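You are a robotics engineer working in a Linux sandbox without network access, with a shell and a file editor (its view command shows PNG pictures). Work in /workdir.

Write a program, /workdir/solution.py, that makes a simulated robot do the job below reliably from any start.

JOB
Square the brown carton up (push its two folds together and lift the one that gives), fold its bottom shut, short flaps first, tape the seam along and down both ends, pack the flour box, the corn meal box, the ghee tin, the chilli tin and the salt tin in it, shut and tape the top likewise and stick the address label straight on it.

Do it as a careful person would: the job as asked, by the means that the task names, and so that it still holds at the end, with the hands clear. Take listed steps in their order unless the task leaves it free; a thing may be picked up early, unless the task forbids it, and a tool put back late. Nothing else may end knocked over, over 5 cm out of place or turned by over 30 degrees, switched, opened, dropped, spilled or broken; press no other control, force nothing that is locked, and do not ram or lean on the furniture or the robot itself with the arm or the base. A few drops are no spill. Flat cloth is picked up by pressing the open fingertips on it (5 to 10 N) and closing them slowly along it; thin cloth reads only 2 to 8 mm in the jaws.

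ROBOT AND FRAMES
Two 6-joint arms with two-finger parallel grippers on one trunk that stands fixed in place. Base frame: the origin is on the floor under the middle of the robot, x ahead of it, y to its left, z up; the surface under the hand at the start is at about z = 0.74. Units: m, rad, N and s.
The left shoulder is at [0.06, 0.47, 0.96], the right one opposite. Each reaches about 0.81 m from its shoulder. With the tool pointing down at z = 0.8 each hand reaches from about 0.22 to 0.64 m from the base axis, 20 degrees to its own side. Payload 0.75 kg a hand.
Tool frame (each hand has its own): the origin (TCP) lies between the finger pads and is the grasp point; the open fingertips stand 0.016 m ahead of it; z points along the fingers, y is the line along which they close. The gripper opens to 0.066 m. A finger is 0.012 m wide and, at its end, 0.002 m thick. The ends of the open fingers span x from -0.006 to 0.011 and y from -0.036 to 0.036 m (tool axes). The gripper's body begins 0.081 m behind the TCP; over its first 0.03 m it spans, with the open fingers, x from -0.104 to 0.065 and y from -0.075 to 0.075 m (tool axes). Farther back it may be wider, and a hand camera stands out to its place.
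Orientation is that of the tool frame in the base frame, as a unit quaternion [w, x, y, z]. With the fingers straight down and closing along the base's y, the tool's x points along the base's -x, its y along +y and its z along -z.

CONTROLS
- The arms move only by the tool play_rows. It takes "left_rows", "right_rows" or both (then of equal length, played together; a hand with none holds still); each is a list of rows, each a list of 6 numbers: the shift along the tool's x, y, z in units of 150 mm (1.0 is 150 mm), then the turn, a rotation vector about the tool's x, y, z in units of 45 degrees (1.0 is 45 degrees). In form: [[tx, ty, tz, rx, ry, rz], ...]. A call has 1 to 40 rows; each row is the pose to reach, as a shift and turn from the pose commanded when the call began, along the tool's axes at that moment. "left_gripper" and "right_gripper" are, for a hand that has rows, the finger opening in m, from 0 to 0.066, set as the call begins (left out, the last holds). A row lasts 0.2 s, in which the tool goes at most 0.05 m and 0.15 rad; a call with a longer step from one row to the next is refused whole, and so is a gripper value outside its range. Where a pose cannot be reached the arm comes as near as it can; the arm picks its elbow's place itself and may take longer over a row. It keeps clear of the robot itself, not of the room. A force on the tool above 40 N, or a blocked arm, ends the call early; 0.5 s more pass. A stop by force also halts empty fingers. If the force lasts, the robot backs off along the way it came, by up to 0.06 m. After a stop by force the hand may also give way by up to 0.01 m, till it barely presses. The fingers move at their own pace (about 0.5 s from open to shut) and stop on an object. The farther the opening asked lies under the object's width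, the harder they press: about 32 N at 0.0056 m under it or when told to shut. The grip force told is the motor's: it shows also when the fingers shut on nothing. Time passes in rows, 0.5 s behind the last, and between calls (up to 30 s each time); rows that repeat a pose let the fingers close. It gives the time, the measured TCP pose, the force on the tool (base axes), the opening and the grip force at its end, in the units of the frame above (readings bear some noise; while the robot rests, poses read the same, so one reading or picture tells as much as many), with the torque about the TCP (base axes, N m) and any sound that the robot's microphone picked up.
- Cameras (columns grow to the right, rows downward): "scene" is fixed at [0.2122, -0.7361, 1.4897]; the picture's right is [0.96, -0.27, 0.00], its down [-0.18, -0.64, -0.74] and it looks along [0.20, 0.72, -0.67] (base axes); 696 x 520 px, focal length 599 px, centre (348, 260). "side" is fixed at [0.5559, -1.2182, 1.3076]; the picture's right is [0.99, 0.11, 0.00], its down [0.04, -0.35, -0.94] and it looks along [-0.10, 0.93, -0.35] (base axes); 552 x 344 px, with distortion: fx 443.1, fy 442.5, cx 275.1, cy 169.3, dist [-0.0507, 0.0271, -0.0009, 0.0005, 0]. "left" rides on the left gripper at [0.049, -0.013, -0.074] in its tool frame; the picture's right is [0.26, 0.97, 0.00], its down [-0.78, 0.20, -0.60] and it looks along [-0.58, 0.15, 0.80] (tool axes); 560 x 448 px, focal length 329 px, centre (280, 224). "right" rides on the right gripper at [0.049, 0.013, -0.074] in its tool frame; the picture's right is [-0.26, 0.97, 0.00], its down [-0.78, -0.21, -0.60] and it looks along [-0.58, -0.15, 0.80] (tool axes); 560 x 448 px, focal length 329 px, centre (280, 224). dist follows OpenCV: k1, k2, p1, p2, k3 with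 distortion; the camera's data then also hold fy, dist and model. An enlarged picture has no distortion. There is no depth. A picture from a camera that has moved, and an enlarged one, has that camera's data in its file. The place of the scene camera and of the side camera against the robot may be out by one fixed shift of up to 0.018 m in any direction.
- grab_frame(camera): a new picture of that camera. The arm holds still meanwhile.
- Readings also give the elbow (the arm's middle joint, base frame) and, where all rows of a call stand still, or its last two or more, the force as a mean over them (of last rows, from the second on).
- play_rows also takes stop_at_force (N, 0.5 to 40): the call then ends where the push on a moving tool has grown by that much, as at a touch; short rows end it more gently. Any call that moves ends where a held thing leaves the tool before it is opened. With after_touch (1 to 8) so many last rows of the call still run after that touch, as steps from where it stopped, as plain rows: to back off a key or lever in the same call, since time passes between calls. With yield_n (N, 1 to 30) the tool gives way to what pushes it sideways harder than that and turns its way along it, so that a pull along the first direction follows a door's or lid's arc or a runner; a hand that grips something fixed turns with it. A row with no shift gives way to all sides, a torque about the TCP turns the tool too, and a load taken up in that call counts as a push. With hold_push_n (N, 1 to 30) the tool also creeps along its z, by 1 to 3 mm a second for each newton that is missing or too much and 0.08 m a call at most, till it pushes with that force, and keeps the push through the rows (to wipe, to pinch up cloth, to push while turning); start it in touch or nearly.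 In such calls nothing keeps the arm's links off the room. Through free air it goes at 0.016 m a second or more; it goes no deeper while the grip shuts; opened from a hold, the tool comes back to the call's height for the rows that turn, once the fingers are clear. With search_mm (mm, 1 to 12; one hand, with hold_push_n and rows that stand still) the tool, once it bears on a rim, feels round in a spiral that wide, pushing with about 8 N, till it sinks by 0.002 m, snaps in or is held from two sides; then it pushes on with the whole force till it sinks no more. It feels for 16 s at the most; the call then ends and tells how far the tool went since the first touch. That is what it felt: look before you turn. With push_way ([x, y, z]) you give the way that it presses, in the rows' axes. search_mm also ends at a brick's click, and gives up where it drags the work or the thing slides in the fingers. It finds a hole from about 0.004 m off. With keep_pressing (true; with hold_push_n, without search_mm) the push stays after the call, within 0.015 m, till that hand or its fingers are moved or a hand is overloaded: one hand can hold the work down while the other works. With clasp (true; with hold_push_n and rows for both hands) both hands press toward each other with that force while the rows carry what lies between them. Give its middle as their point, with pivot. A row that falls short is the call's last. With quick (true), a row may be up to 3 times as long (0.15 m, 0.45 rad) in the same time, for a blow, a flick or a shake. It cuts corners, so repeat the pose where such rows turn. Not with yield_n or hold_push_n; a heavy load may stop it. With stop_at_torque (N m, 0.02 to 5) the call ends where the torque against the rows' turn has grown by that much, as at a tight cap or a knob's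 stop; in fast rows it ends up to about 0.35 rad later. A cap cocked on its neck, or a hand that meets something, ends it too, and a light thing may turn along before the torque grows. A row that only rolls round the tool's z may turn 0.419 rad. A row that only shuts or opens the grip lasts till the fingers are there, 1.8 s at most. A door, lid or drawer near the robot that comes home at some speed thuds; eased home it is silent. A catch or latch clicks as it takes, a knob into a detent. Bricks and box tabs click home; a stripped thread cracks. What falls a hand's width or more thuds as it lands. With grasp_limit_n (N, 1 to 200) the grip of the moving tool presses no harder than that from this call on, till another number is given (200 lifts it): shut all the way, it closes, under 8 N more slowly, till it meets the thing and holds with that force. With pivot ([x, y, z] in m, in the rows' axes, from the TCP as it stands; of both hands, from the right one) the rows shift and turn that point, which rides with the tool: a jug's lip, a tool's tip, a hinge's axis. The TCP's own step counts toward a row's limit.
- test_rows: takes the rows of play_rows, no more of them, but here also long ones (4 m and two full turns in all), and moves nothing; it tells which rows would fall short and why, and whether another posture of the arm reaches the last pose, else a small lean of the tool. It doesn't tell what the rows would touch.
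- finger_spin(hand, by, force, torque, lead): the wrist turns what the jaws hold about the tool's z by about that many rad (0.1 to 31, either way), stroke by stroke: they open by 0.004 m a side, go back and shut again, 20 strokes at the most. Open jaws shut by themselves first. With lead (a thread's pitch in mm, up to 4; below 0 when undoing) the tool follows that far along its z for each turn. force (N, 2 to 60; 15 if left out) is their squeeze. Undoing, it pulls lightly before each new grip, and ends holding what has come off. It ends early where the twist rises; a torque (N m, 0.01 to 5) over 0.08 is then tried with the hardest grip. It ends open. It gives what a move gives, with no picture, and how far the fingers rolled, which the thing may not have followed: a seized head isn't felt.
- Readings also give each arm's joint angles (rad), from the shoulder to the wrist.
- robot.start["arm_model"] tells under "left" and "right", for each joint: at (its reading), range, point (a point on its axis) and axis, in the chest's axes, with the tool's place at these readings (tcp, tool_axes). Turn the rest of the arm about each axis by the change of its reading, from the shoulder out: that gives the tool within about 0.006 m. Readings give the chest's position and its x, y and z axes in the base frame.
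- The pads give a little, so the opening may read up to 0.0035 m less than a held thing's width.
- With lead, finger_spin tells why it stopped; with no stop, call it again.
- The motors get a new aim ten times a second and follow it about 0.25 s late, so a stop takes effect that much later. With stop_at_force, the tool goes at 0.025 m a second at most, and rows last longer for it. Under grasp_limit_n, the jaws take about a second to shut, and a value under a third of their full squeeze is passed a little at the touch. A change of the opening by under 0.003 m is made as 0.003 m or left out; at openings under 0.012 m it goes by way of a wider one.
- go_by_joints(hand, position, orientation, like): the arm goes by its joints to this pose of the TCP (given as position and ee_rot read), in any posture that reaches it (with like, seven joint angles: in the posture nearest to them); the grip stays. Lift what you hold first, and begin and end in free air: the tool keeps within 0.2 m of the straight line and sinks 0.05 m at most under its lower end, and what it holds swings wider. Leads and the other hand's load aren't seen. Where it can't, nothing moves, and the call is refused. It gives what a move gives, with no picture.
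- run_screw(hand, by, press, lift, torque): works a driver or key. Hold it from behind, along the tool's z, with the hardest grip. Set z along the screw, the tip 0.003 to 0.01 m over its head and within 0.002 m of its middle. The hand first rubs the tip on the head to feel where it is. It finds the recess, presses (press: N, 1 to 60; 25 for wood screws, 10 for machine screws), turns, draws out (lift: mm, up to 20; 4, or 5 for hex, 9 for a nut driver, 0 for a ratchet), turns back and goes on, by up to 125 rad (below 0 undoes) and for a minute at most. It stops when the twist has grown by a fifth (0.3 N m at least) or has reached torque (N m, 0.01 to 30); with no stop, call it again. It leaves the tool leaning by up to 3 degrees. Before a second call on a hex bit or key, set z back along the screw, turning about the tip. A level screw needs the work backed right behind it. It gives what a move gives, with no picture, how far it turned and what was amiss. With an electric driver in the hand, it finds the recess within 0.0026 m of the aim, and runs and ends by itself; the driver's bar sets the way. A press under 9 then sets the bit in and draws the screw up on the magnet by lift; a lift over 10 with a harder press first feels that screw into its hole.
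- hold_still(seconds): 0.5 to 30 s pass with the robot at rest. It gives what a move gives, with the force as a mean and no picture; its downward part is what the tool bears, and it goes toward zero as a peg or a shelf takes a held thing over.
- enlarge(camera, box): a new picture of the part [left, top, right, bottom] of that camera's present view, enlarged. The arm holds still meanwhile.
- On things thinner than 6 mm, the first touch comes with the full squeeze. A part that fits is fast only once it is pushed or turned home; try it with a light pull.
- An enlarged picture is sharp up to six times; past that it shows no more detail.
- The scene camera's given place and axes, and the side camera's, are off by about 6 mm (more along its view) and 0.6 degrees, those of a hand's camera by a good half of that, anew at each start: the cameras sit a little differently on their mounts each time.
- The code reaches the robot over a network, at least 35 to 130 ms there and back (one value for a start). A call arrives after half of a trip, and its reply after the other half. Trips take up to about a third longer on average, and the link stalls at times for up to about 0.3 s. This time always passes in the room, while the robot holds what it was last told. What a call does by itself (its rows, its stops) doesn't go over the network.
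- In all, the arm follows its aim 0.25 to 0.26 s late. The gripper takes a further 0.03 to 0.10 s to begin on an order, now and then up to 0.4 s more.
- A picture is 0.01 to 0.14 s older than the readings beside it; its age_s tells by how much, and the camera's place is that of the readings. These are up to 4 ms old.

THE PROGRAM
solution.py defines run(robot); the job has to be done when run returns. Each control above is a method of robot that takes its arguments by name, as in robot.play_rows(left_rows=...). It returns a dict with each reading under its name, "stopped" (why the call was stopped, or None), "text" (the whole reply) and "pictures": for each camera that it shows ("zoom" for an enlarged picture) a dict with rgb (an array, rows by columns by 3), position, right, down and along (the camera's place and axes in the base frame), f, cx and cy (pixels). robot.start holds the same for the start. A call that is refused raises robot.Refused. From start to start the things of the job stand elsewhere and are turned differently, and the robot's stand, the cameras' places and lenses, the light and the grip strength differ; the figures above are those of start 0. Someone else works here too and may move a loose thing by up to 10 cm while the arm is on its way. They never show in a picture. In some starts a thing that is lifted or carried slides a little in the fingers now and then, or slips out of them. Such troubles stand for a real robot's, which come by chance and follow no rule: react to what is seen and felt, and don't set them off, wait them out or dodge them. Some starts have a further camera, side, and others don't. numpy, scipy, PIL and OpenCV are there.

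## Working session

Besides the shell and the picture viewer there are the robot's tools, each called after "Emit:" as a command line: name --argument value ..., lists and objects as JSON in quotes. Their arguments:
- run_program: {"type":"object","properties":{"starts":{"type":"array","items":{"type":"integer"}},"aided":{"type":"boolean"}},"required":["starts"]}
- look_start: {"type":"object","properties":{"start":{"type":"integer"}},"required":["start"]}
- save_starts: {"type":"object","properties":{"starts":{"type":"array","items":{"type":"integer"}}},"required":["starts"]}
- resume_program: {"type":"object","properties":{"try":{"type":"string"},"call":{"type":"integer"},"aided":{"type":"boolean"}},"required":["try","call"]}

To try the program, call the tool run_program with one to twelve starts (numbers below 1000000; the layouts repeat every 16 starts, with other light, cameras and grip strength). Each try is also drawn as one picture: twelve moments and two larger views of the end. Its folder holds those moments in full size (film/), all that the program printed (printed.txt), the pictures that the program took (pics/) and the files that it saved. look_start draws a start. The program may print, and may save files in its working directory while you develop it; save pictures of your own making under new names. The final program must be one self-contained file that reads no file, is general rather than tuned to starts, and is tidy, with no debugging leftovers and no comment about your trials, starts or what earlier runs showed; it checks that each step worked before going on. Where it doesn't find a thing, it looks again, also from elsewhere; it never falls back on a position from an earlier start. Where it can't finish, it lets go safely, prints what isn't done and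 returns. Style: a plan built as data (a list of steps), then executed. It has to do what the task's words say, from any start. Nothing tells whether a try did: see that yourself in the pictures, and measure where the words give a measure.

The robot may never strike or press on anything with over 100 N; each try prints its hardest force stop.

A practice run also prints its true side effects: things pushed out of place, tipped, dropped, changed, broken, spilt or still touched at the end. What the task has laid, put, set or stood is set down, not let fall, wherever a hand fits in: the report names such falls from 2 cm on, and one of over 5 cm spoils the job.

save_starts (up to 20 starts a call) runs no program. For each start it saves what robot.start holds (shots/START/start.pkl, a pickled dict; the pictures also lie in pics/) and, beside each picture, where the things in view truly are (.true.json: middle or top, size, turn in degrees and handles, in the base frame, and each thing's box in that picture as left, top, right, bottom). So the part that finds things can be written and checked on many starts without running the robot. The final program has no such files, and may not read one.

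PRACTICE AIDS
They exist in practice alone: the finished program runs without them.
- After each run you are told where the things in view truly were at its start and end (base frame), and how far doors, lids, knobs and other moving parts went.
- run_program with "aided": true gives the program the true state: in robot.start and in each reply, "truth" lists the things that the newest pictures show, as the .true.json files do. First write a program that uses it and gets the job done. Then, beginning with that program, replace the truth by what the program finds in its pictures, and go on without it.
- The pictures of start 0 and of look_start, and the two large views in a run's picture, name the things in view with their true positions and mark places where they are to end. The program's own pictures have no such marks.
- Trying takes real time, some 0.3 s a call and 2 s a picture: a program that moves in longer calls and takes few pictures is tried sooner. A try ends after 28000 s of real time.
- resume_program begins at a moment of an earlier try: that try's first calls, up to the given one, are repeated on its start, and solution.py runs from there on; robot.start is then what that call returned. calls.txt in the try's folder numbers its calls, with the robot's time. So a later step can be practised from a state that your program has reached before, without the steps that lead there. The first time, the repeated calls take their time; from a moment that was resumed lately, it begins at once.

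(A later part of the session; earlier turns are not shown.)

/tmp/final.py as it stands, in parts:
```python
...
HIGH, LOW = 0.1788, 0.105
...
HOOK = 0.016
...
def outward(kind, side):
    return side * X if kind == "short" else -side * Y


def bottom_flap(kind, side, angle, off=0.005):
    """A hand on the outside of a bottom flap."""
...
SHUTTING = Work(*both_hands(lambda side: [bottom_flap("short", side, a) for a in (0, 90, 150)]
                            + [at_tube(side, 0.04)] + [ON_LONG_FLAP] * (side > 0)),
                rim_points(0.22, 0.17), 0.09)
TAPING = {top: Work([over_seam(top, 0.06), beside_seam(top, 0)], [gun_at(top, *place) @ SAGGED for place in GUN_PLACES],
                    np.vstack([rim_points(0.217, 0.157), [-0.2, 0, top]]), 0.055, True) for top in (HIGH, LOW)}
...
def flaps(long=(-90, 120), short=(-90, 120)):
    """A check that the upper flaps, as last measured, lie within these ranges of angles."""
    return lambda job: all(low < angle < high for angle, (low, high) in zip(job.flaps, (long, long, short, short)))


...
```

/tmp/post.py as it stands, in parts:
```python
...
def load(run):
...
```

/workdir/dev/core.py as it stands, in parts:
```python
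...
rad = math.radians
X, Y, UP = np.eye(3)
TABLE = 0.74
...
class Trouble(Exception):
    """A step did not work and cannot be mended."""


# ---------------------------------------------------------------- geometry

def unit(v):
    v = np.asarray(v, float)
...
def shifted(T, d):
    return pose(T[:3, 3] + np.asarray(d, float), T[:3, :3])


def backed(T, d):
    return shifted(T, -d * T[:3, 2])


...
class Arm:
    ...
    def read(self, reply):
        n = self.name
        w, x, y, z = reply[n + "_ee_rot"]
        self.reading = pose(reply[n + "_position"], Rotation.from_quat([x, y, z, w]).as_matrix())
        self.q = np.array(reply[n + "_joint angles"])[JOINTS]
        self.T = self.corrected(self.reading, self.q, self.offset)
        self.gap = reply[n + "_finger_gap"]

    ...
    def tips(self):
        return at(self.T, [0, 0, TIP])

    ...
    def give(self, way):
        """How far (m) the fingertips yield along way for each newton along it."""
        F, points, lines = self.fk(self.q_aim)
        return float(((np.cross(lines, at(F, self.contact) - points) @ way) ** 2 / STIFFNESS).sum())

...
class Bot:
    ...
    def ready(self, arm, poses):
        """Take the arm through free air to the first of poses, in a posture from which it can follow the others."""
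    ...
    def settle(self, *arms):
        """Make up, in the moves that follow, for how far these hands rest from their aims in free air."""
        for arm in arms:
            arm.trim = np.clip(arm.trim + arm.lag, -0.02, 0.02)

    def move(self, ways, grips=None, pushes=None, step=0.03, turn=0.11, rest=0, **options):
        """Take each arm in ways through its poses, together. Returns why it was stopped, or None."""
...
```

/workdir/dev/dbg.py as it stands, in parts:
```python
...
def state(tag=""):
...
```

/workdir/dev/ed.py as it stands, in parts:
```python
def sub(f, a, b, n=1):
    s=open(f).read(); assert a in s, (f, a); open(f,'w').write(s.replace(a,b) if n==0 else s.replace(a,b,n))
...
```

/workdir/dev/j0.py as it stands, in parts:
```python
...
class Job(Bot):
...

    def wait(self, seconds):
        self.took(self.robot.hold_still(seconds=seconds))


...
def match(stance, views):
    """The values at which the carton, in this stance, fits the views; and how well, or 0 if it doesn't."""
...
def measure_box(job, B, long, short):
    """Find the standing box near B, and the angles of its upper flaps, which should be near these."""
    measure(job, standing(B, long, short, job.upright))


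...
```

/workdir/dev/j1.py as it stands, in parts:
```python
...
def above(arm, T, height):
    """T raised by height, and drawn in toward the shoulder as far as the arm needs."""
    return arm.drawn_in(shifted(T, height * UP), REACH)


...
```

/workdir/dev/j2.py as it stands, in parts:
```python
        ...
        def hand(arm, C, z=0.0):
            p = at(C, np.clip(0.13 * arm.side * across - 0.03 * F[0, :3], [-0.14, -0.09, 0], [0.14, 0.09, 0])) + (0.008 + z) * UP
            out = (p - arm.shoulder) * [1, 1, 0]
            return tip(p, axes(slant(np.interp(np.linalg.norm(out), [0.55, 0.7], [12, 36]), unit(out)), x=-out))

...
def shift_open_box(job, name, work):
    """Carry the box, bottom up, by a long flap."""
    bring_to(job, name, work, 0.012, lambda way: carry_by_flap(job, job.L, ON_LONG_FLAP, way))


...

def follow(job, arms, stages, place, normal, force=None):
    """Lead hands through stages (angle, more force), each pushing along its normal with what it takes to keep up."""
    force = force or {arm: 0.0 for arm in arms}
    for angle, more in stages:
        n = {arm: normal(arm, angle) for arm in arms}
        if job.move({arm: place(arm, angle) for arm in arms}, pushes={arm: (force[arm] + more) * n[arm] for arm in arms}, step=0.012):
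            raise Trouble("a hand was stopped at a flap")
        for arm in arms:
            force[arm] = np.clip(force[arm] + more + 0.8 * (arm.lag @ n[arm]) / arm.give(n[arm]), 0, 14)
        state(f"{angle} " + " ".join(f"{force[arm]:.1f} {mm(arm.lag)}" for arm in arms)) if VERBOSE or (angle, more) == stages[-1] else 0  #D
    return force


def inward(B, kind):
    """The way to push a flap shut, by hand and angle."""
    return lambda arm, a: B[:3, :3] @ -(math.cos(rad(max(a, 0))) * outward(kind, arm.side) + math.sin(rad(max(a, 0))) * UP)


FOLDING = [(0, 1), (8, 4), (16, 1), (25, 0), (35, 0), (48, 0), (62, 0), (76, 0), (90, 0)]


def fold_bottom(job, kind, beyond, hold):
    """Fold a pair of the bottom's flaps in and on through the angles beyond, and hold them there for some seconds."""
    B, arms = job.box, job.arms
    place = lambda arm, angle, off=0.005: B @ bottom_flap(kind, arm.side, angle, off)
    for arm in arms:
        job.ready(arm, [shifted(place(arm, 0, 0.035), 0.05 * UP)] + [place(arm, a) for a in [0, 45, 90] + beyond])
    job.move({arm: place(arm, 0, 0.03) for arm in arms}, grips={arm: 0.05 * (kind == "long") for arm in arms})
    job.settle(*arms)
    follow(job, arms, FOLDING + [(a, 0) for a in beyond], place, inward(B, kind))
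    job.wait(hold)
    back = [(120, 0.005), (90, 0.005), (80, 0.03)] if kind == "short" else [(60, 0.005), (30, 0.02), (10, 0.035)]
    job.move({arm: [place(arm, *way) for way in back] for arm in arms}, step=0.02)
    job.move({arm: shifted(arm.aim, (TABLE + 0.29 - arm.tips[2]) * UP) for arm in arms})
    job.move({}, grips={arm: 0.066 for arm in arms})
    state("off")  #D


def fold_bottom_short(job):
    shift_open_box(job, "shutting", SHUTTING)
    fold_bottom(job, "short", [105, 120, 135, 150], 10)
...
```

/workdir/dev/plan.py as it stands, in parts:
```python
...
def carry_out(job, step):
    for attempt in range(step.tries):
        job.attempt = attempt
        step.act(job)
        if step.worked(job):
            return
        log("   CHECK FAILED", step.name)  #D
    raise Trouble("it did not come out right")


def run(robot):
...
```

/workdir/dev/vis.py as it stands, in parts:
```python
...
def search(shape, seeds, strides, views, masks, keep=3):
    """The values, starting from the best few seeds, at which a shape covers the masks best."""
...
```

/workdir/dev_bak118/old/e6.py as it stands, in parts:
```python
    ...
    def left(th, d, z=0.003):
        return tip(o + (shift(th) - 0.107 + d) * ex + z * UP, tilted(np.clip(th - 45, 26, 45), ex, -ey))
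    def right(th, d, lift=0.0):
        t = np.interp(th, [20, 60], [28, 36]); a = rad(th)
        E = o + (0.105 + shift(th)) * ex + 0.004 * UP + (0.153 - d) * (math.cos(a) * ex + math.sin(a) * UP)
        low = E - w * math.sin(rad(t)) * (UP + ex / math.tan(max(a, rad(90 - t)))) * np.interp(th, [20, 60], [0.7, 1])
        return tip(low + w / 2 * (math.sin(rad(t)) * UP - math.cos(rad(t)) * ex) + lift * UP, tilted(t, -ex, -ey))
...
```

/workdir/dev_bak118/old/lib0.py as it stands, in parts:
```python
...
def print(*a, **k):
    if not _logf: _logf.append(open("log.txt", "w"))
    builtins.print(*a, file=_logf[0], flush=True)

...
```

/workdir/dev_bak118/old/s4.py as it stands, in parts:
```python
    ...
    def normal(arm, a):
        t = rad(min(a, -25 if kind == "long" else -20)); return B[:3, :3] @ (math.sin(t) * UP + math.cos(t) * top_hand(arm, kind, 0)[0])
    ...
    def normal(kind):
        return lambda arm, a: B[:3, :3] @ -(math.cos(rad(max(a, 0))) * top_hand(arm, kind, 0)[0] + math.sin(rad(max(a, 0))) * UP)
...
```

```bash
cd /workdir/runs; ls | tail -20; sed -n 125,200p 119_start107/calls.txt | cut -c1-200; cat 119_start107/printed.txt
```

```text
118_start98
119_start100
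119_start101
119_start102
119_start103
119_start104
119_start105
119_start106
119_start107
119_start108
119_start109
119_start110
119_start111
120_start105
120_start107
120_start109
121_start109
122_start109
123_start107
124_start107
125 291.1 s play_rows
126 292.0 s play_rows
127 302.6 s hold_still
128 304.6 s play_rows
129 305.9 s play_rows
130 307.6 s play_rows
131 311.1 s play_rows
132 311.2 s grab_frame
133 314.7 s play_rows
134 314.8 s grab_frame
135 320.5 s play_rows
136 321.8 s play_rows
137 323.4 s play_rows
138 325.5 s play_rows
139 329.6 s play_rows
140 330.8 s play_rows
141 332.2 s play_rows
142 334.5 s play_rows
143 335.6 s play_rows
144 340.0 s play_rows
145 340.1 s grab_frame
146 341.2 s play_rows
147 341.4 s grab_frame
148 348.3 s play_rows
149 353.5 s play_rows
150 354.5 s play_rows
151 356.0 s play_rows
152 357.3 s play_rows
153 358.1 s play_rows
154 358.9 s play_rows
155 360.0 s play_rows
156 361.2 s play_rows
157 362.3 s play_rows
158 363.3 s play_rows
159 364.4 s play_rows
160 365.3 s play_rows
161 371.9 s hold_still
162 374.1 s play_rows
163 375.2 s play_rows
164 376.2 s play_rows
165 382.9 s play_rows
166 383.0 s grab_frame
167 388.1 s play_rows
168 388.2 s grab_frame
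169 393.2 s play_rows
170 394.5 s play_rows
171 396.1 s play_rows
172 397.8 s play_rows
173 400.5 s play_rows
174 401.7 s play_rows
175 403.2 s play_rows
176 405.5 s play_rows
177 406.5 s play_rows
178 411.0 s play_rows
179 411.1 s grab_frame
180 412.0 s play_rows
181 412.1 s grab_frame
182 418.9 s play_rows
183 424.0 s play_rows
184 425.2 s play_rows
185 426.6 s play_rows
186 427.7 s play_rows
187 428.6 s play_rows
188 429.4 s play_rows
189 430.5 s play_rows
190 431.9 s play_rows
191 433.2 s play_rows
192 434.9 s play_rows
193 436.1 s play_rows
194 437.5 s play_rows
195 441.6 s play_rows
196 444.5 s play_rows
Stopped: a hand was stopped at a flap. Not done: fold the bottom's long flaps; tape the bottom; tip the box onto its end; stand it on its bottom; open its top wide; pack the goods; fold the top's short flaps; fold the top's long flaps; tape the top; stick the label on.
```

```bash
cd /workdir/runs; for d in 116_* 117_* 118_* 120_*; do [ -f $d/log.txt ] && python3 - $d <<'E'
import sys,re
d=sys.argv[1]
t=open(d+'/log.txt').read()
m=re.search(r'== 5 .*?\n(.*?)== 7',t,re.S)
if m:
    s=m.group(1)
    L=[l for l in s.split('\n')]
    a=[l for l in L if l.strip().startswith('150 ')]
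    o=[l for l in L if l.strip().startswith('off ')]
    me=[l for l in L if 'measure bottom up' in l]
    n=[l for l in L if l.strip().startswith('90 ')]
    g=lambda l:' '.join(re.findall(r'(?:Lb|Rb|L)=-?\d+',l))
    g2=lambda l:' '.join(re.findall(r'(?:Fb|Bb)=-?\d+',l))
    print(d, '|', ' ; '.join(' '.join(l.split()[1:5])+' '+g(l) for l in a), '|', g(o[0]) if o else '', '|', g2(o[-1]) if o else '', len(o))
E
done
```

```text
116_start35 | 3.6 [1,-1,0] 3.1 [-1,2,1] L=87 Lb=146 Rb=148 | L=87 Lb=97 Rb=98 | Bb=53 Fb=53 2
116_start37 | 4.0 [-2,-3,0] 3.8 [-2,2,0] L=89 Lb=150 Rb=147 | L=89 Lb=91 Rb=90 | Bb=53 Fb=53 2
116_start41 | 3.2 [-1,-2,2] 2.8 [-1,0,1] L=89 Lb=149 Rb=146 | L=89 Lb=90 Rb=88 | Bb=53 Fb=53 2
116_start43 | 2.7 [1,-4,1] 2.9 [0,-2,0] L=90 Lb=150 Rb=143 | L=90 Lb=90 Rb=86 | Bb=53 Fb=53 2
116_start50 | 2.3 [1,0,1] 2.4 [1,-1,2] L=89 Lb=145 Rb=146 | L=89 Lb=88 Rb=88 | Bb=53 Fb=53 2
116_start54 | 2.8 [1,-1,0] 2.8 [-1,0,1] L=89 Lb=150 Rb=144 | L=89 Lb=90 Rb=87 | Bb=53 Fb=53 2
116_start55 | 4.0 [-1,-1,1] 2.5 [0,1,1] L=90 Lb=147 Rb=148 | L=90 Lb=89 Rb=89 | Bb=53 Fb=53 2
116_start56 | 3.7 [-1,-2,0] 2.6 [-1,0,2] L=90 Lb=150 Rb=144 | L=90 Lb=91 Rb=87 | Bb=53 Fb=53 2
116_start58 | 3.4 [-2,-3,0] 3.0 [1,2,-1] L=89 Lb=148 Rb=147 | L=89 Lb=90 Rb=89 | Bb=53 Fb=53 2
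116_start62 | 4.1 [-3,-1,0] 2.1 [1,-1,0] L=89 Lb=150 Rb=142 | L=89 Lb=91 Rb=85 | Bb=53 Fb=53 2
116_start66 | 3.3 [0,-1,0] 3.0 [-2,3,1] L=88 Lb=148 Rb=149 | L=88 Lb=90 Rb=91 | Bb=53 Fb=53 2
116_start71 | 3.2 [-1,0,1] 3.5 [1,1,0] L=89 Lb=147 Rb=150 | L=89 Lb=89 Rb=90 | Bb=53 Fb=53 2
117_start72 | 3.1 [0,-1,1] 4.2 [0,3,-2] L=90 Lb=150 Rb=144 | L=90 Lb=91 Rb=87 | Bb=53 Fb=53 2
117_start73 | 4.2 [0,0,2] 3.5 [-3,1,1] L=89 Lb=150 Rb=147 | L=89 Lb=91 Rb=90 | Bb=53 Fb=53 2
117_start74 | 3.4 [-1,0,1] 3.1 [-1,1,0] L=90 Lb=148 Rb=146 | L=90 Lb=90 Rb=89 | Bb=53 Fb=53 2
117_start75 | 2.9 [0,1,2] 2.9 [-1,4,2] L=89 Lb=146 Rb=149 | L=89 Lb=89 Rb=90 | Bb=53 Fb=53 2
117_start76 | 3.1 [0,-1,0] 3.3 [0,1,1] L=89 Lb=148 Rb=146 | L=89 Lb=90 Rb=88 | Bb=53 Fb=53 2
117_start77 | 3.7 [-2,-2,0] 2.4 [0,2,2] L=88 Lb=150 Rb=147 | L=88 Lb=91 Rb=89 | Bb=53 Fb=53 2
117_start78 | 4.6 [-4,-2,-3] 4.2 [0,3,0] L=88 Lb=150 Rb=145 | L=88 Lb=91 Rb=88 | Bb=53 Fb=53 2
117_start79 | 5.0 [-1,0,2] 4.1 [0,2,0] L=88 Lb=146 Rb=147 | L=88 Lb=89 Rb=90 | Bb=53 Fb=53 2
117_start80 | 3.8 [-1,-3,0] 3.1 [0,-1,1] L=89 Lb=150 Rb=146 | L=89 Lb=90 Rb=88 | Bb=53 Fb=53 2
117_start81 | 3.4 [-1,-2,1] 3.2 [-2,3,1] L=90 Lb=149 Rb=146 | L=90 Lb=91 Rb=88 | Bb=53 Fb=53 2
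117_start84 | 0.4 [4,3,3] 4.6 [-1,-1,-1] L=87 Lb=141 Rb=150 | L=87 Lb=94 Rb=95 | Bb=53 Fb=53 2
117_start85 | 3.8 [-5,-4,1] 3.6 [-1,1,0] L=89 Lb=150 Rb=145 | L=89 Lb=91 Rb=88 | Bb=53 Fb=53 2
118_start82 | 4.0 [-2,-3,1] 3.3 [0,1,2] L=89 Lb=149 Rb=146 | L=89 Lb=91 Rb=88 | Bb=53 Fb=53 2
118_start83 | 3.1 [1,0,0] 3.4 [-1,1,2] L=89 Lb=145 Rb=148 | L=89 Lb=88 Rb=90 | Bb=53 Fb=53 2
118_start86 | 4.0 [-2,-1,1] 3.0 [-2,4,1] L=89 Lb=150 Rb=150 | L=89 Lb=91 Rb=90 | Bb=53 Fb=53 2
118_start87 | 3.5 [-2,-2,1] 3.8 [-2,1,2] L=90 Lb=150 Rb=149 | L=90 Lb=90 Rb=90 | Bb=53 Fb=53 2
118_start90 | 2.6 [1,1,1] 3.6 [-2,3,0] L=88 Lb=147 Rb=148 | L=88 Lb=89 Rb=89 | Bb=53 Fb=53 2
118_start91 | 3.0 [0,-1,1] 2.7 [1,0,1] L=90 Lb=148 Rb=145 | L=90 Lb=90 Rb=87 | Bb=53 Fb=53 2
118_start94 | 3.6 [-1,-1,1] 3.2 [1,-1,2] L=89 Lb=150 Rb=143 | L=89 Lb=91 Rb=86 | Bb=53 Fb=53 2
118_start95 | 3.8 [-2,-2,0] 3.3 [0,0,0] L=88 Lb=148 Rb=145 | L=88 Lb=90 Rb=88 | Bb=53 Fb=53 2
118_start96 | 3.6 [-2,-3,0] 3.8 [-1,2,0] L=89 Lb=150 Rb=150 | L=89 Lb=90 Rb=90 | Bb=53 Fb=53 2
118_start98 | 4.3 [1,-1,-1] 3.1 [-1,1,-1] L=90 Lb=150 Rb=142 | L=89 Lb=91 Rb=86 | Bb=53 Fb=53 2
120_start105 | 2.5 [0,-3,0] 1.8 [1,1,1] L=88 Lb=149 Rb=148 | L=88 Lb=90 Rb=89 | Bb=53 Fb=53 2
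120_start107 | 2.3 [2,-1,1] 3.3 [-1,2,0] L=88 Lb=147 Rb=147 | L=88 Lb=89 Rb=89 | Bb=53 Fb=53 2
120_start109 | 3.4 [-2,-2,-1] 3.0 [-1,-1,3] L=88 Lb=146 Rb=148 | L=88 Lb=89 Rb=90 | Bb=53 Fb=53 2
```

```bash
cd /workdir/runs; cat 123_start107/printed.txt | cut -c1-260 | head -40; cat 124_start107/printed.txt | cut -c1-260 | head -40; cat /workdir/dev/probe.py; ls 119_start107/pics | sed -n 25,45p
```

```text
clock 357.3 [('left', 0.05, 0.1, [0.4343, 0.0625, 1.0006], [-5.9, 10.1, 1.2]), ('right', 0.0497, 0.0, [0.3649, -0.0845, 0.9914], [-9.8, -11.1, 0.2])]
 [0.357, -0.077, 0.866] -26.0 90 None
back bottom flap [0.423, 0.052, 0.954] None None 12.8
front bottom flap [0.361, -0.07, 0.954] None None 13.2
right bottom flap [0.454, -0.039, 0.919] None None 81.2
left bottom flap [0.33, 0.021, 0.913] None None 90.5
back top flap [0.427, 0.059, 0.778] None None 0.6
clock 360.0 [('left', 0.0499, 0.1, [0.4449, 0.0609, 0.9836], [7.0, 13.4, 7.6]), ('right', 0.0497, 0.0, [0.3793, -0.0655, 0.984], [-11.9, -19.1, 8.0])]
 [0.357, -0.077, 0.866] -26.0 90 None
back bottom flap [0.421, 0.05, 0.954] None None 16.2
front bottom flap [0.367, -0.057, 0.948] None None 35.6
right bottom flap [0.454, -0.038, 0.918] None None 83.5
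left bottom flap [0.329, 0.02, 0.913] None None 90.5
back top flap [0.426, 0.06, 0.778] None None -0.1
front top flap [0.357, -0.077, 0.778] None None 1.3
import numpy as np
def run(robot):
    s = robot.start
    print("clock", s["clock"], [(h, s[h + "_finger_gap"], s[h + "_gripper_force"], s[h + "_position"], s[h + "_contact_force"]) for h in ("left", "right")])
    robot.grab_frame(camera="left"); robot.grab_frame(camera="right")
    r = robot.grab_frame(camera="scene")
    for t in r.get("truth") or []:
        if "carton" in t["name"] and ("flap" in t["name"] or t["name"] == "brown carton"):
            print(t["name"][13:], t["centre"], t.get("yaw"), t.get("tilt"), t.get("now"))
028_left.json
028_left.png
033_right.json
033_right.png
035_right.json
035_right.png
037_right.json
037_right.png
040_right.json
040_right.png
042_right.json
042_right.png
044_right.json
044_right.png
047_right.json
047_right.png
051_left.json
051_left.png
053_left.json
053_left.png
055_left.json
```

```bash
cd /workdir/dev && grep -n "grasp_limit\|grips=" *.py | grep -v "final_v1\|^c1\|^p1\|^dry\|^v[0-9]" | cut -c1-190; cat j3.py j5.py
```

```text
core.py:384:    def move(self, ways, grips=None, pushes=None, step=0.03, turn=0.11, rest=0, **options):
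j0.py:94:    job.move({}, grips={job.L: 0.066, job.R: 0.066})
j1.py:122:    job.move({L: shifted(T, 0.02 * UP)}, grips={L: 0})
j1.py:126:    job.move({L: shifted(L.aim, 0.08 * UP)}, grips={L: 0.066})
j1.py:139:    job.move({L: above(L, T, 0.05)}, grips={L: 0.066})
j1.py:149:        job.move({}, grips={L: 0}, rest=5, grasp_limit_n=15)
j1.py:153:    job.move({}, grips={L: 0.066}, rest=2)
j1.py:180:            job.move({L: L.T}, grips={L: min(L.gap + 0.01, 0.066)}, rest=2)
j1.py:205:        job.move({L: above(L, L.aim, max(TABLE + 0.2 - L.tips[2], 0.0))}, grips={L: 0.066})
j2.py:70:        job.move({arm: hand(arm, F, 0.025) for arm in job.arms}, grips={job.L: 0, job.R: 0})
j2.py:77:        job.move({arm: hand(arm, way[-1], 0.15) for arm in job.arms}, grips={job.L: 0.066, job.R: 0.066})
j2.py:99:    job.move({L: left(2, 0.01, 0.015), R: right(2, 0.007, 0.015)}, grips={L: 0.04, R: HOOK})
j2.py:140:    job.move({}, grips={job.L: 0.066, job.R: 0.066})
j2.py:157:    job.move({arm: backed(poses[0], 0.065)}, grips={arm: 0.055})
j2.py:160:    job.move({}, grips={arm: 0}, rest=3, grasp_limit_n=200)
j2.py:167:    job.move({}, grips={arm: 0.035}, rest=2)
j2.py:169:    job.move({}, grips={arm: 0.066})
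j2.py:181:    job.move(hands(way[0], 0.03), grips={arm: gap for arm in arms})
j2.py:195:    job.move({}, grips={arm: 0.066 for arm in arms})
j2.py:272:    job.move({arm: place(arm, 0, 0.03) for arm in arms}, grips={arm: 0.05 * (kind == "long") for arm in arms})
j2.py:279:    job.move({}, grips={arm: 0.066 for arm in arms})
j3.py:27:    job.move({R: above(R, way[0], 0.05)}, grips={R: 0.066})
j3.py:30:    job.move({}, grips={R: 0}, rest=4, grasp_limit_n=200)
j3.py:32:    job.move({}, grips={R: 0.055}, rest=2)
j3.py:51:        job.move({R: gun_poses(job, F)[1]}, grips={R: 0.055})
j3.py:58:            job.move({}, grips={R: 0}, rest=4, grasp_limit_n=200)
j3.py:59:            job.move({}, grips={R: 0}, rest=4, grasp_limit_n=11)
j3.py:65:                    job.move({}, grips={R: 0}, rest=3, grasp_limit_n=200)
j3.py:71:        job.move({}, grips={R: 0.066}, rest=2)
j3.py:96:    job.move({}, grips={R: 0.045}, rest=2)
j3.py:98:    job.move({}, grips={R: 0.066})
j3.py:189:    job.move({L: B @ beside_seam(top, 0.03)}, grips={L: 0.05})
j3.py:209:    job.move({L: B @ over_seam(top, 0.07)}, grips={L: 0.066})
j3.py:212:    job.move({}, grips={L: 0.035}, pushes={L: -8 * UP}, rest=1)
j3.py:236:    job.move({L: [shifted(L.aim, 0.04 * UP), shifted(L.aim, 0.09 * UP - 0.1 * right)]}, grips={L: 0.066})
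j4.py:31:    job.move({arm: place(arm, 0, 0.028) for arm in arms}, grips={arm: 0.05 * (kind == "long") for arm in arms})
j4.py:35:    job.move({}, grips={arm: 0.066 for arm in arms})
j4.py:84:    job.move({arm: place(arm, -56, 0.025) for arm in arms}, grips={arm: gap for arm in arms}, rest=1)
j4.py:91:    job.move({}, grips={arm: 0.066 for arm in job.arms})
j4.py:110:    job.move({L: press(-0.046, 0.052)}, grips={L: 0})
j5.py:22:    job.move({R: backed(T, 0.03)}, grips={R: 0.035})
j5.py:25:    job.move({}, grips={R: 0}, rest=4, grasp_limit_n=200)
j5.py:45:    job.move({R: shifted(R.aim, 0.002 * UP)}, grips={R: 0.012}, rest=2)
j5.py:50:    job.move({R: B @ on_lid(-0.043, 0.025)}, grips={R: 0.02})
j5.py:57:    job.move({R: B @ on_lid(0.043, 0.15)}, grips={R: 0.066})
plan.py:22:        job.move({arm: arm.aim}, grips={arm: min(arm.gap + 0.015, 0.066)}, rest=2)


# ---------------------------------------------------------------- tape

def gun_poses(job, F):
    """The right hand's way to the handle of the gun that lies at F, and up from there."""
    T = shifted(F, 0.029 * UP) @ ON_HANDLE
    return [above(job.R, T, 0.2), backed(T, 0.06), T, above(job.R, T, 0.28)]


def handy(job, F, then):
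    """Whether the right arm can take the gun at F and go on to the poses then without turning its wrist over."""
    poses = [job.R.drawn_in(T) for T in gun_poses(job, F) + then]
    return any(job.R.room(q, poses) > 0.08 for q in job.R.postures(poses[0]))


def turn_gun(job, F, then):
    """Slide the gun, with the hand the other way round on its handle, from F to its place, turned so that it lies handy."""
    R = job.R
    log("   TURN GUN")  #D
    goals = [job.gun_home @ level([0, 0, 0], rad(turn)) for turn in (0, -8, -16, -24, 8, 16, 24)]
    job.gun_home = next((G for G in goals if handy(job, G, then)), None)
    if job.gun_home is None:
        raise Trouble("the tape gun lies out of the hand's range")
    way = [gun_poses(job, blend(F, job.gun_home, s))[2] @ level([0, 0, 0], math.pi) for s in np.linspace(0, 1, 4)]
    job.ready(R, [above(R, way[0], 0.15)] + way)
    job.move({R: above(R, way[0], 0.05)}, grips={R: 0.066})
    job.settle(R)
    job.move({R: way[0]}, step=0.012)
    job.move({}, grips={R: 0}, rest=4, grasp_limit_n=200)
    job.move({R: way}, step=0.01, turn=0.06, rest=1)
    job.move({}, grips={R: 0.055}, rest=2)
    job.move({R: above(R, way[-1], 0.2)})
    job.spots["tape gun"] = job.gun_home


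def take_gun(job, then):
    """Take the tape gun by its handle, in a posture that suits the poses then, and lift it.

    Returns False, without it, if it has been moved or had to be turned, since the box may then be in the way."""
    R = job.R
    for _ in range(8):
        F = seek(job, "tape gun")
        if not job.has_gun and apart(F, job.gun_home)[0] > 0.04:
            job.gun_home = F
            return False
        if not handy(job, F, then):
            turn_gun(job, F, then)
            return False
        job.ready(R, gun_poses(job, F) + then)
        job.move({R: gun_poses(job, F)[1]}, grips={R: 0.055})
        seen = track("tape gun", job.view(R), F)
        _, _, T, lifted = gun_poses(job, F if seen is None else seen)
        if seen is not None:
            job.spots["tape gun"] = seen
            job.settle(R)
            job.move({R: [backed(T, 0.04), T]}, step=0.012)
            job.move({}, grips={R: 0}, rest=4, grasp_limit_n=200)
            job.move({}, grips={R: 0}, rest=4, grasp_limit_n=11)
            brief("shut", "R", False); check_gun(job, ON_HANDLE)  #D
            if holds_gun(job):
                job.has_gun = True
                grip_gun(job, SAGGED)
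                if not job.move({R: [shifted(T, 0.12 * UP), lifted]}, step=0.02) and holds_gun(job):
                    job.move({}, grips={R: 0}, rest=3, grasp_limit_n=200)
                    log("      grip force", job.last["right_gripper_force"])  #D
                    R.trim = np.zeros(3)
                    check_gun(job, SAGGED)  #D
                    return True
                R.hold(None)
        job.move({}, grips={R: 0.066}, rest=2)
        job.move({R: lifted})
    raise Trouble("the tape gun could not be picked up")


def holds_gun(job):
    return 0.017 < job.R.gap < 0.027


def grip_gun(job, H):
    """Note that the right hand is at H in the gun's frame."""
    job.grip = H
    job.R.hold(4.0, at(inv(H), [0.025, 0, -0.004]), at(inv(H), ROLLER))


def put_gun_back(job):
    """Lay the gun down where it was taken: its head touches first, and the handle turns back in the fingers."""
    R, T = job.R, gun_poses(job, job.gun_home)[2]
    R.trim = np.zeros(3)
    job.move({R: [above(R, shifted(T, -0.03 * Y), 0.28), shifted(T, 0.12 * UP)]})
    job.settle(R)
    job.move({R: shifted(T, 0.02 * UP)}, step=0.012)
    R.hold(None)
    job.move({R: T}, step=0.006, rest=1)
    brief("gun down", "R", False); check_gun(job, ON_HANDLE)  #D
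    job.move({}, grips={R: 0.045}, rest=2)
    job.move({R: [shifted(T, 0.05 * UP), above(R, T, 0.25)]})
    job.move({}, grips={R: 0.066})
    job.spots["tape gun"], job.has_gun = job.gun_home, False
    check_spot(job, "tape gun")  #D


class Snag(Trouble):
    """The tape gun did not run as it should."""


def run_gun(job, places, along=0, up=0, step=0.007):
    """Lead the gun through places (see gun_at), pushing along the seam and upward. Returns what was heard."""
    B, R = job.box, job.R
    stopped = job.move({R: [B @ gun_at(job.lid, *place) @ job.grip for place in places]},
                       pushes={R: along * B[:3, 0] + up * UP}, step=step)
    check_roller(job, job.lid, places[-1])  #D
    behind = (at(R.aim, R.contact) - at(R.T, R.contact)) @ B[:3, 0]
    if stopped or not holds_gun(job) or up and behind > 0.022:
        raise Snag
    return job.listen()


def rips(sounds):
    """How often the tape was heard to unroll before it snapped."""
    return sounds.split("snap")[0].count("rip")


def line_up(job):
    """Learn how the gun hangs in the fingers, from where the left camera sees its roller against the seam."""
    B, view = job.box @ pose(job.top * UP), job.view(job.L)
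    roller = at(inv(B) @ job.R.T @ inv(job.grip), ROLLER)
    ys = np.arange(-0.09, 0.0901, 0.001)
    across = lambda image, *ends: view.sample(image, view.pixels(at(B, np.linspace(*ends, 20)[:, None] + ys[:, None] * Y))).mean(0)
    lid = np.log(across(view.light, -0.065 * X, -0.035 * X) + 0.05)
    line = (np.minimum(np.roll(lid, 4), np.roll(lid, -4)) - lid) * (np.abs(ys) < 0.02)
    seam = ys[np.argmax(line)] * (line.max() > 0.15)
    band = across((2 * view.colour("orange") - 1) * (1 - view.hidden), *(roller * [1, 0, 1] + [0.01, 0, z] for z in (-0.004, 0.016)))
    match = np.convolve(band, np.r_[-np.ones(6), np.ones(49), -np.ones(6)] / 61, "same")
    miss = ys[np.argmax(match)] - seam - roller[1]
    log("      line up: seam", mm(seam), round(line.max(), 2), "roller", mm(ys[np.argmax(match)] - seam), "miss", mm(miss), round(match.max(), 2), "view", view.n)  #D
    if match.max() < 0.1:
        raise Snag
    grip_gun(job, swung(job.grip, job.grip[:3, 3], Y, miss / 0.18))


def ripped_at(heights, z, sounds):
    """The heights at which the tape has ripped since it last snapped, after these sounds at the height z."""
    *before, after = sounds.split("snap")
    return heights * (not before) + [z] * ("rip" in after)


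def up_the_far_end(job):
    """Roll the tape up to the edge, whose height shows by where it takes; it rips for each finger's breadth that it sticks."""
    run_gun(job, [BEFORE_THE_FAR_END], step=0.03)
    for force in (6, 6.8, 5.3):
        for _ in range(2):
            run_gun(job, [on_far_end(0.022, 0.015)], step=0.015)
            line_up(job)
        run_gun(job, [on_far_end(-0.066, 0.015)], step=0.02)
        job.settle(job.R)
        z, heard = -0.07, []
        while z < np.clip(heard[0] + 0.036 if heard else 0, -0.016, 0.002):
            z += 0.004
            heard = ripped_at(heard, z, run_gun(job, [on_far_end(z)], force))
        heard = ripped_at(heard, z, run_gun(job, [on_far_end(z, 0.002)]))
        if len(heard) > 2:
            break
    return len(heard) > 1


def roll_to(job, s):
    """Roll the gun along the lid, whose height shows by where the roller comes to rest. Returns what was heard."""
    R, sounds = job.R, run_gun(job, [on_seam(s)], 0, -6, 0.005)
    if s < 0.08:
        job.lid += np.clip(at(R.T, R.contact)[2] - at(R.aim, R.contact)[2] + 0.001, -0.008, 0.008)
    return sounds


def onto_the_lid(job):
    """Lift the roller over the far edge and roll it on till the tape holds the flaps."""
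    run_gun(job, [(-0.124, 0.026, 8), on_seam(-0.088, 0.016)])
    line_up(job)
    sounds = run_gun(job, [on_seam(-0.088, 0.01)]) + "".join(roll_to(job, s) for s in (-0.088, -0.085, -0.06))
    return "snap" not in sounds and rips(sounds)


def along_the_seam(job):
    """Move the left hand off the seam, which the tape now holds, and roll on to the near edge."""
    L, B, top = job.L, job.box, job.top
    job.move({L: B @ over_seam(top, 0.01)}, rest=1)
    job.move({L: [B @ over_seam(top, 0.03, 0.06), B @ over_seam(top, 0.07, 0.12), B @ shifted(over_seam(top, 0.08, 0.12), -0.16 * Y)]})
    job.ready(L, [B @ shifted(beside_seam(top, 0.06), -0.04 * Y), B @ beside_seam(top, 0)])
    job.move({L: B @ beside_seam(top, 0.03)}, grips={L: 0.05})
    job.move({L: B @ beside_seam(top, 0.004)}, pushes={L: -16 * UP}, step=0.01)
    brief("beside", "L"); check_box(job)  #D
    stretches = (roll_to(job, s) for s in (-0.004, 0.052, 0.11))
    return all("snap" not in sounds and rips(sounds) for sounds in stretches)


def down_the_near_end(job):
    """Lift the roller over the near edge and roll it down the wall."""
    run_gun(job, [on_seam(0.116, 0.008)])
    run_gun(job, [on_near_end(0.02, 0.008), on_near_end(-0.009, 0.012)], step=0.012)
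    job.settle(job.R)
    sounds = "".join(run_gun(job, [on_near_end(-0.009)], -force) for force in (2, 3.5, 5, 6))
    return rips(sounds + run_gun(job, [on_near_end(-0.047)], -6, 0, 0.002)) > 1


def hold_flaps(job):
    """Press both long flaps down, with the left hand's fingers astride the seam."""
    L, B, top = job.L, job.box, job.top
    job.ready(L, [B @ over_seam(top, 0.1), B @ over_seam(top, 0)])
    job.move({L: B @ over_seam(top, 0.07)}, grips={L: 0.066})
    job.settle(L)
    job.move({L: B @ over_seam(top, 0.013)}, pushes={L: -8 * UP}, step=0.01)
    job.move({}, grips={L: 0.035}, pushes={L: -8 * UP}, rest=1)
    job.move({L: B @ over_seam(top, 0.004)}, pushes={L: -20 * UP}, step=0.01, rest=1)
    brief("pressed", "L"); check_box(job)  #D


def tape(job):
    """Hold the long flaps down, run the gun up the far end, along the seam and down the near end, and pull it off there."""
    L, R = job.L, job.R
    box = watch_box(job, job.views[0])
    job.lid, job.unbroken = job.top, False
    if not take_gun(job, [job.box @ gun_at(job.top, *place) @ SAGGED for place in GUN_PLACES]):
        return choose_sites(job)
    right = box()[:3, 1]
    hold_flaps(job)
    job.listen()
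    with contextlib.suppress(Snag):
        job.unbroken = all(stroke(job) for stroke in (up_the_far_end, onto_the_lid, along_the_seam, down_the_near_end))
    off = shifted(R.aim, -0.003 * R.push)
    job.move({R: off}, step=0.008)
    for _ in range(3):
        if not job.move({R: [shifted(off, 0.13 * right + 0.02 * UP), shifted(off, 0.2 * right + 0.15 * UP)]}, step=0.02):
            break
    brief("away", "R"); check_gun(job, SAGGED)  #D
    job.move({L: shifted(L.aim, 0.006 * UP)})
    job.move({L: [shifted(L.aim, 0.04 * UP), shifted(L.aim, 0.09 * UP - 0.1 * right)]}, grips={L: 0.066})
    put_gun_back(job)


def taped(job):
    """Whether the tape was heard to come off in one piece from end to end, and is seen all along the seam, redder than the board."""
    seen = False
    points = np.array([np.linspace([-0.095, y, job.top], [0.095, y, job.top], 20) for y in (-0.008, 0.008)])
    for view in job.views:
        left, middle, right = (view.sample(view.warm, view.pixels(at(job.box, points + aside * Y))) for aside in (-0.052, 0, 0.052))
        seen |= middle > np.maximum(left, right) + 0.1
    log("   taped?", job.unbroken, seen.mean(1), job.flaps.round())  #D
    return job.unbroken and seen.mean(1).min() > 0.88 and job.flaps[:2].min() > 70


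def tape_bottom(job):
    shift_box(job, "bottom", TAPING[HIGH])
    tape(job)
    measure_box(job, job.box, 90, 90)


def tape_top(job):
    shift_box(job, "top", TAPING[LOW])
    tape(job)
    measure_box(job, job.box, 90, 90)


# ---------------------------------------------------------------- the label

def reach_label(job):
    """Bring the right hand near the label's free end, and see that it is still there. Returns the label's frame."""
    R = job.R
    for _ in range(3):
        seen = seek(job, "label")
        F = level(seen[:3, 3] + THINGS["label"].size[2] * UP, wrap(yaw_of(seen), math.pi))
        job.ready(R, [backed(F @ ON_LABEL, 0.07), F @ ON_LABEL, shifted(F @ ON_LABEL, 0.04 * UP), F @ OVER_FEEDER])
        if track("label", job.view(R), seen) is not None:
            return F
        job.move({R: above(R, R.aim, 0.1)})
    raise Trouble("the label was lost from sight")


def take_label(job):
    """Pinch the label's free end and peel it off its feeder."""
    R, F = job.R, reach_label(job)
    T = F @ ON_LABEL
    job.move({R: backed(T, 0.03)}, grips={R: 0.035})
    job.settle(R)
    job.move({R: T}, step=0.01)
    job.move({}, grips={R: 0}, rest=4, grasp_limit_n=200)
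    check_label(job, "shut")  #D
    job.move({R: shifted(T, 0.03 * UP + 0.005 * F[:3, 0])}, step=0.005)
    job.move({R: F @ OVER_FEEDER}, step=0.012)
    check_label(job, "up")  #D


def stick_label(job):
    """Lay the label on the lid, far end first, and press it on all over."""
    shift_box(job, "label", LABELLING)
    R, B = job.R, job.box
    job.park(job.L)
    take_label(job)
    job.ready(R, [B @ laying(50, 0.08), B @ laying(50), B @ laying(25), B @ laying(0)])
    job.move({R: B @ laying(50, 0.02)})
    job.settle(R)
    check_label(job, "over")  #D
    job.move({R: [B @ laying(angle) for angle in (50, 38, 25, 12)]}, step=0.008)
    job.move({R: B @ laying(0, 0.004)}, pushes={R: -2 * UP}, step=0.008)
    check_label(job, "laid")  #D
    job.move({R: shifted(R.aim, 0.002 * UP)}, grips={R: 0.012}, rest=2)
    job.move({R: shifted(R.aim, 0.03 * B[:3, 0] + 0.006 * UP)}, step=0.006)
    job.move({R: shifted(R.aim, 0.02 * B[:3, 0] + 0.07 * UP)})
    check_label(job, "off")  #D
    job.ready(R, [B @ on_lid(-0.043, 0.06), B @ on_lid(0.043, 0)])
    job.move({R: B @ on_lid(-0.043, 0.025)}, grips={R: 0.02})
    job.settle(R)
    for s in (-0.043, -0.014, 0.014, 0.043):
        job.move({R: B @ on_lid(s, 0.02)})
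        job.move({R: B @ on_lid(s, 0)}, pushes={R: -8 * UP}, step=0.008, rest=2)
        check_label(job, f"pressed {s}")  #D
        job.move({R: B @ on_lid(s, 0.02)}, step=0.012)
    job.move({R: B @ on_lid(0.043, 0.15)}, grips={R: 0.066})
    measure_box(job, B, 90, 90)
    check_label(job, "end")  #D


def labelled(job):
    """Whether the last pictures show the label lying on the lid, along the seam."""
    views = [seen_as("label", view)[0] for view in job.views]
    masks = [ramp(-view.warm, -0.3, -0.15) for view in views]
    B, shape = job.box, placed([slab([0, 0, LOW], [0.114, 0.076, 0.0004])])
    x, share, _ = fit(shape, values_of(shifted(B, LABEL_ASIDE * B[:3, 1])), [0.02, 0.02, 0.2], views, masks, (14, 10, 7, 5, 4))
    log("   labelled?", mm(at(inv(B), [*x[:2], TABLE])), round(deg(wrap(x[2] - yaw_of(B))), 1), round(share, 2))  #D
    return share > 0.45 and abs(wrap(x[2] - yaw_of(B))) < rad(10)
```

```bash
cd /workdir/runs; python3 - <<'E'
import re,glob,collections
import numpy as np
out=collections.defaultdict(list)
for f in sorted(glob.glob('11[0-9]_*/log.txt')+glob.glob('120_*/log.txt')):
    step=None
    for l in open(f):
        m=re.match(r'== (\d+)',l)
        if m: step=int(m.group(1))
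        m=re.match(r'\s+(-?\d+) ((?:\d+\.\d \[[-\d,]+\] ?)+)',l)
        if m:
            for fo,lag in re.findall(r'(\d+\.\d) \[([-\d,]+)\]',m.group(2)):
                out[step,int(m.group(1))].append((float(fo),np.linalg.norm([int(v) for v in lag.split(',')]),f[:14]))
for k,v in sorted(out.items()):
    if max(x[0] for x in v)>9 or max(x[1] for x in v)>10:
        print(k,len(v),'maxF',max(x[0] for x in v),'maxlag %.0f'%max(x[1] for x in v),[ (x[0],round(x[1]),x[2]) for x in sorted(v,key=lambda x:-x[1])[:3]])
E
```

```text
(6, 90) 208 maxF 13.7 maxlag 10 [(8.2, 10, '116_start56/lo'), (11.1, 10, '120_start105/l'), (7.9, 10, '116_start54/lo')]
(10, -102) 180 maxF 11.2 maxlag 10 [(1.0, 10, '114_start20/lo'), (2.6, 9, '117_start85/lo'), (2.6, 9, '116_start37/lo')]
(12, 97) 88 maxF 9.3 maxlag 8 [(5.3, 8, '117_start84/lo'), (2.5, 8, '114_start40/lo'), (3.0, 8, '116_start54/lo')]
(13, 42) 44 maxF 9.5 maxlag 5 [(0.9, 5, '116_start35/lo'), (3.7, 5, '118_start96/lo'), (0.0, 5, '117_start78/lo')]
(13, 90) 132 maxF 10.8 maxlag 8 [(6.5, 8, '117_start77/lo'), (8.9, 8, '117_start77/lo'), (7.6, 8, '117_start84/lo')]
```

```bash
cd /workdir/dev && cp -r /workdir/dev /workdir/dev_bak124 2>/dev/null; python3 - <<'E'
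exec(open('ed.py').read())
sub('core.py','''    """A step did not work and cannot be mended."""
''','''    """A step did not work and cannot be mended."""


class Snag(Trouble):
    """A hand or the tape gun did not run as it should; it can be tried again."""
''')
sub('j3.py','''class Snag(Trouble):
    """The tape gun did not run as it should."""


''','')
sub('j0.py','''    def wait(self, seconds):
''','''    def set_fingers(self, gaps):
        """Set the openings of empty hands at full pace, and wait till they are there."""
        self.move({}, grips=gaps, rest=1, grasp_limit_n=200)

    def wait(self, seconds):
''')
sub('j1.py','''    job.move({L: shifted(T, 0.02 * UP)}, grips={L: 0})
''','''    job.set_fingers({L: 0})
    job.move({L: shifted(T, 0.02 * UP)})
''')
sub('j2.py','''        job.move({arm: hand(arm, F, 0.025) for arm in job.arms}, grips={job.L: 0, job.R: 0})
''','''        job.set_fingers({job.L: 0, job.R: 0})
        job.move({arm: hand(arm, F, 0.025) for arm in job.arms})
''')
sub('j2.py','''    job.move({L: left(2, 0.01, 0.015), R: right(2, 0.007, 0.015)}, grips={L: 0.04, R: HOOK})
''','''    job.set_fingers({L: 0.04, R: HOOK})
    job.move({L: left(2, 0.01, 0.015), R: right(2, 0.007, 0.015)})
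''')
sub('j4.py','''    job.move({arm: place(arm, 0, 0.028) for arm in arms}, grips={arm: 0.05 * (kind == "long") for arm in arms})
''','''    job.set_fingers({arm: 0.05 * (kind == "long") for arm in arms})
    job.move({arm: place(arm, 0, 0.028) for arm in arms})
''')
sub('j4.py','''    job.move({arm: place(arm, -56, 0.025) for arm in arms}, grips={arm: gap for arm in arms}, rest=1)
''','''    job.set_fingers({arm: gap for arm in arms})
    job.move({arm: place(arm, -56, 0.025) for arm in arms}, rest=1)
''')
sub('j4.py','''    job.move({L: press(-0.046, 0.052)}, grips={L: 0})
''','''    job.set_fingers({L: 0})
    job.move({L: press(-0.046, 0.052)})
''')
s=open('j2.py').read()
i=s.index('def follow(job')
s=s[:i]+'''def follow(job, arms, stages, place, normal, force=None):
    """Lead hands through stages (angle, more force), each pushing along its normal with what it takes to keep up."""
    force = force or {arm: 0.0 for arm in arms}
    for angle, more in stages:
        n = {arm: normal(arm, angle) for arm in arms}
        pushes = {arm: (force[arm] + more) * n[arm] for arm in arms}
        stopped = job.move({arm: place(arm, angle) for arm in arms}, pushes=pushes, step=0.012)
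        if stopped or any(force[arm] > 10 and arm.lag @ n[arm] > 0.014 for arm in arms):
            state(f"SNAG {stopped} {angle} " + " ".join(f"{force[arm]:.1f} {mm(arm.lag)}" for arm in arms))  #D
            raise Snag("a flap did not give way")
        for arm in arms:
            force[arm] = np.clip(force[arm] + more + 0.8 * (arm.lag @ n[arm]) / arm.give(n[arm]), 0, 14)
        state(f"{angle} " + " ".join(f"{force[arm]:.1f} {mm(arm.lag)}" for arm in arms)) if VERBOSE or (angle, more) == stages[-1] else 0  #D
    return force


def back_off(job):
    """Take the hands off the flaps, and see how they have left the box."""
    job.move({arm: backed(arm.aim, 0.05) for arm in job.arms}, step=0.01)
    job.move({arm: above(arm, arm.aim, max(TABLE + 0.29 - arm.tips[2], 0)) for arm in job.arms})
    job.set_fingers({arm: 0.066 for arm in job.arms})
    measure_box(job, job.box, job.flaps[:2].mean(), job.flaps[2:].mean())


def inward(B, kind):
    """The way to push a flap shut, by hand and angle."""
    return lambda arm, a: B[:3, :3] @ -(math.cos(rad(max(a, 0))) * outward(kind, arm.side) + math.sin(rad(max(a, 0))) * UP)


FOLDING = [(0, 1), (8, 4), (16, 1), (25, 0), (35, 0), (48, 0), (62, 0), (76, 0), (90, 0)]
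TUCKING = [(105, 0), (120, 0), (135, 0), (148, 0), (158, 1)]


def fold_bottom(job, kind, stages, hold, backing=None):
    """Fold a pair of the bottom's flaps in and hold them there for some seconds; a hand that is backing holds its wall instead."""
    B, arms, push, last = job.box, job.arms, inward(job.box, kind), stages[-1][0]

    def place(arm, angle, off=0.005):
        if arm is backing:
            return B @ shifted(bottom_flap(kind, arm.side, 0, off), -0.075 * UP)
        return B @ bottom_flap(kind, arm.side, angle, off)

    for arm in arms:
        over = shifted(B @ bottom_flap(kind, arm.side, 0, 0.035), 0.05 * UP)
        job.ready(arm, [over] + [place(arm, angle) for angle in (0, 45, 90, last)])
    job.set_fingers({arm: 0.05 * (kind == "long") for arm in arms})
    job.move({arm: place(arm, 0, 0.03) for arm in arms})
    job.settle(*arms)
    follow(job, arms, stages, place, lambda arm, angle: push(arm, angle * (arm is not backing)))
    job.wait(hold)
    back = [(120, 0.005), (90, 0.005), (80, 0.03)] if last > 90 else [(60, 0.005), (30, 0.02), (10, 0.035)]
    job.move({arm: [place(arm, *way) for way in back] for arm in arms}, step=0.02)
    job.move({arm: shifted(arm.aim, (TABLE + 0.29 - arm.tips[2]) * UP) for arm in arms})
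    job.move({}, grips={arm: 0.066 for arm in arms})
    state("off")  #D


def even_out(job, kind):
    """Fold those of a pair of flaps that still stand, one at a time, since the box slides if one gives way sooner."""
    pair = slice(2, 4) if kind == "short" else slice(2)
    for i, backing in enumerate((job.R, job.L)):
        if job.flaps[pair][i] < 42:
            fold_bottom(job, kind, FOLDING, 4, backing)
            measure_box(job, job.box, job.flaps[:2].mean(), job.flaps[2:].mean())


def fold_bottom_short(job):
    """Tuck the short flaps in as far as they go, so that they spring back no higher than level and let the long ones pass."""
    shift_open_box(job, "shutting", SHUTTING)
    if job.attempt:
        even_out(job, "short")
    fold_bottom(job, "short", FOLDING + TUCKING, 10)
    measure_box(job, job.box, 0, 88)


def fold_bottom_long(job):
    shift = shift_open_box if abs(job.flaps[0]) < 15 else shift_box
    shift(job, "bottom", TAPING[HIGH])
    if job.attempt:
        even_out(job, "long")
    fold_bottom(job, "long", FOLDING + [(90, 0)], 6)
    measure_box(job, job.box, 48, 88)
'''
open('j2.py','w').write(s)
sub('plan.py','''        step.act(job)
        if step.worked(job):
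            return
''','''        try:
            step.act(job)
            if step.worked(job):
                return
        except Snag:
            back_off(job)
''')
E
./fin /tmp/final.py; ./b "VERBOSE=True" "STOP=6"; timeout 550 ./dr 2>&1 | tail -20
```

```text
2223 lines; longest 136 ; over 140: 0
undefined: []
unused top: [] twice: []
attrs never read: []
suspicious: []
start 0: 136 calls, 307 s 4 == 7 tape the bottom (call 136
start 1: 96 calls, 212 s 0 == 7 tape the bottom (call 96,
start 2: 107 calls, 246 s 0 == 7 tape the bottom (call 107
start 3: 106 calls, 239 s 0 == 7 tape the bottom (call 106
start 4: 122 calls, 280 s 2 == 7 tape the bottom (call 122
start 5: 122 calls, 280 s 2 == 7 tape the bottom (call 122
start 6: 137 calls, 315 s 4 == 7 tape the bottom (call 137
start 7: 107 calls, 245 s 0 == 7 tape the bottom (call 107
start 8: 107 calls, 243 s 0 == 7 tape the bottom (call 107
start 9: 122 calls, 280 s 2 == 7 tape the bottom (call 122
start 10: 137 calls, 310 s 4 == 7 tape the bottom (call 137
start 11: 107 calls, 246 s 0 == 7 tape the bottom (call 107
start 12: 137 calls, 313 s 4 == 7 tape the bottom (call 137
start 13: 137 calls, 313 s 4 == 7 tape the bottom (call 137
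start 14: 123 calls, 283 s 2 == 7 tape the bottom (call 123
start 15: 122 calls, 282 s 2 == 7 tape the bottom (call 122
```

```bash
cd /workdir/dev && cat > /tmp/inject.py <<'E'
def _variant(job):
    return int(abs(job.robot.start["left_position"][0] + job.robot.start["right_position"][1]) * 1e4 + 0.5) % 4
def _short(job):
    v = _variant(job); log("   VARIANT", v, "attempt", job.attempt)
    if job.attempt == 0 and v in (1, 2):
        shift_open_box(job, "shutting", SHUTTING)
        fold_bottom(job, "short", FOLDING[:6] if v == 1 else FOLDING, 3, job.arms[v - 1]); measure_box(job, job.box, 0, 88)
    elif v == 3:
        shift_open_box(job, "shutting", SHUTTING)
        fold_bottom(job, "short", FOLDING + TUCKING[:3], 6); measure_box(job, job.box, 0, 88)
    else:
        fold_bottom_short(job)
def _long(job):
    v = _variant(job); log("   VARIANT", v, "attempt", job.attempt)
    if job.attempt == 0 and v in (1, 2):
        shift_open_box(job, "bottom", TAPING[HIGH])
        fold_bottom(job, "long", FOLDING[:6], 3, job.arms[v - 1]); measure_box(job, job.box, 48, 88)
    else:
        fold_bottom_long(job)
PLAN[5] = PLAN[5]._replace(act=_short); PLAN[6] = PLAN[6]._replace(act=_long)
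E
./b "VERBOSE=True" "STOP=6" "$(cat /tmp/inject.py)"; python3 - <<'E'
import pickle,glob
for f in sorted(glob.glob('/workdir/shots/*/start.pkl'),key=lambda f:int(f.split('/')[3])):
    s=pickle.load(open(f,'rb'))
    print(f.split('/')[3], int(abs(s["left_position"][0] + s["right_position"][1]) * 1e4 + 0.5) % 4, end='; ')
E
```

```text
0 2; 1 3; 2 3; 3 3; 4 2; 5 1; 6 0; 7 2; 8 3; 9 3; 10 2; 11 1; 12 0; 13 3; 14 2; 15 1; 
```

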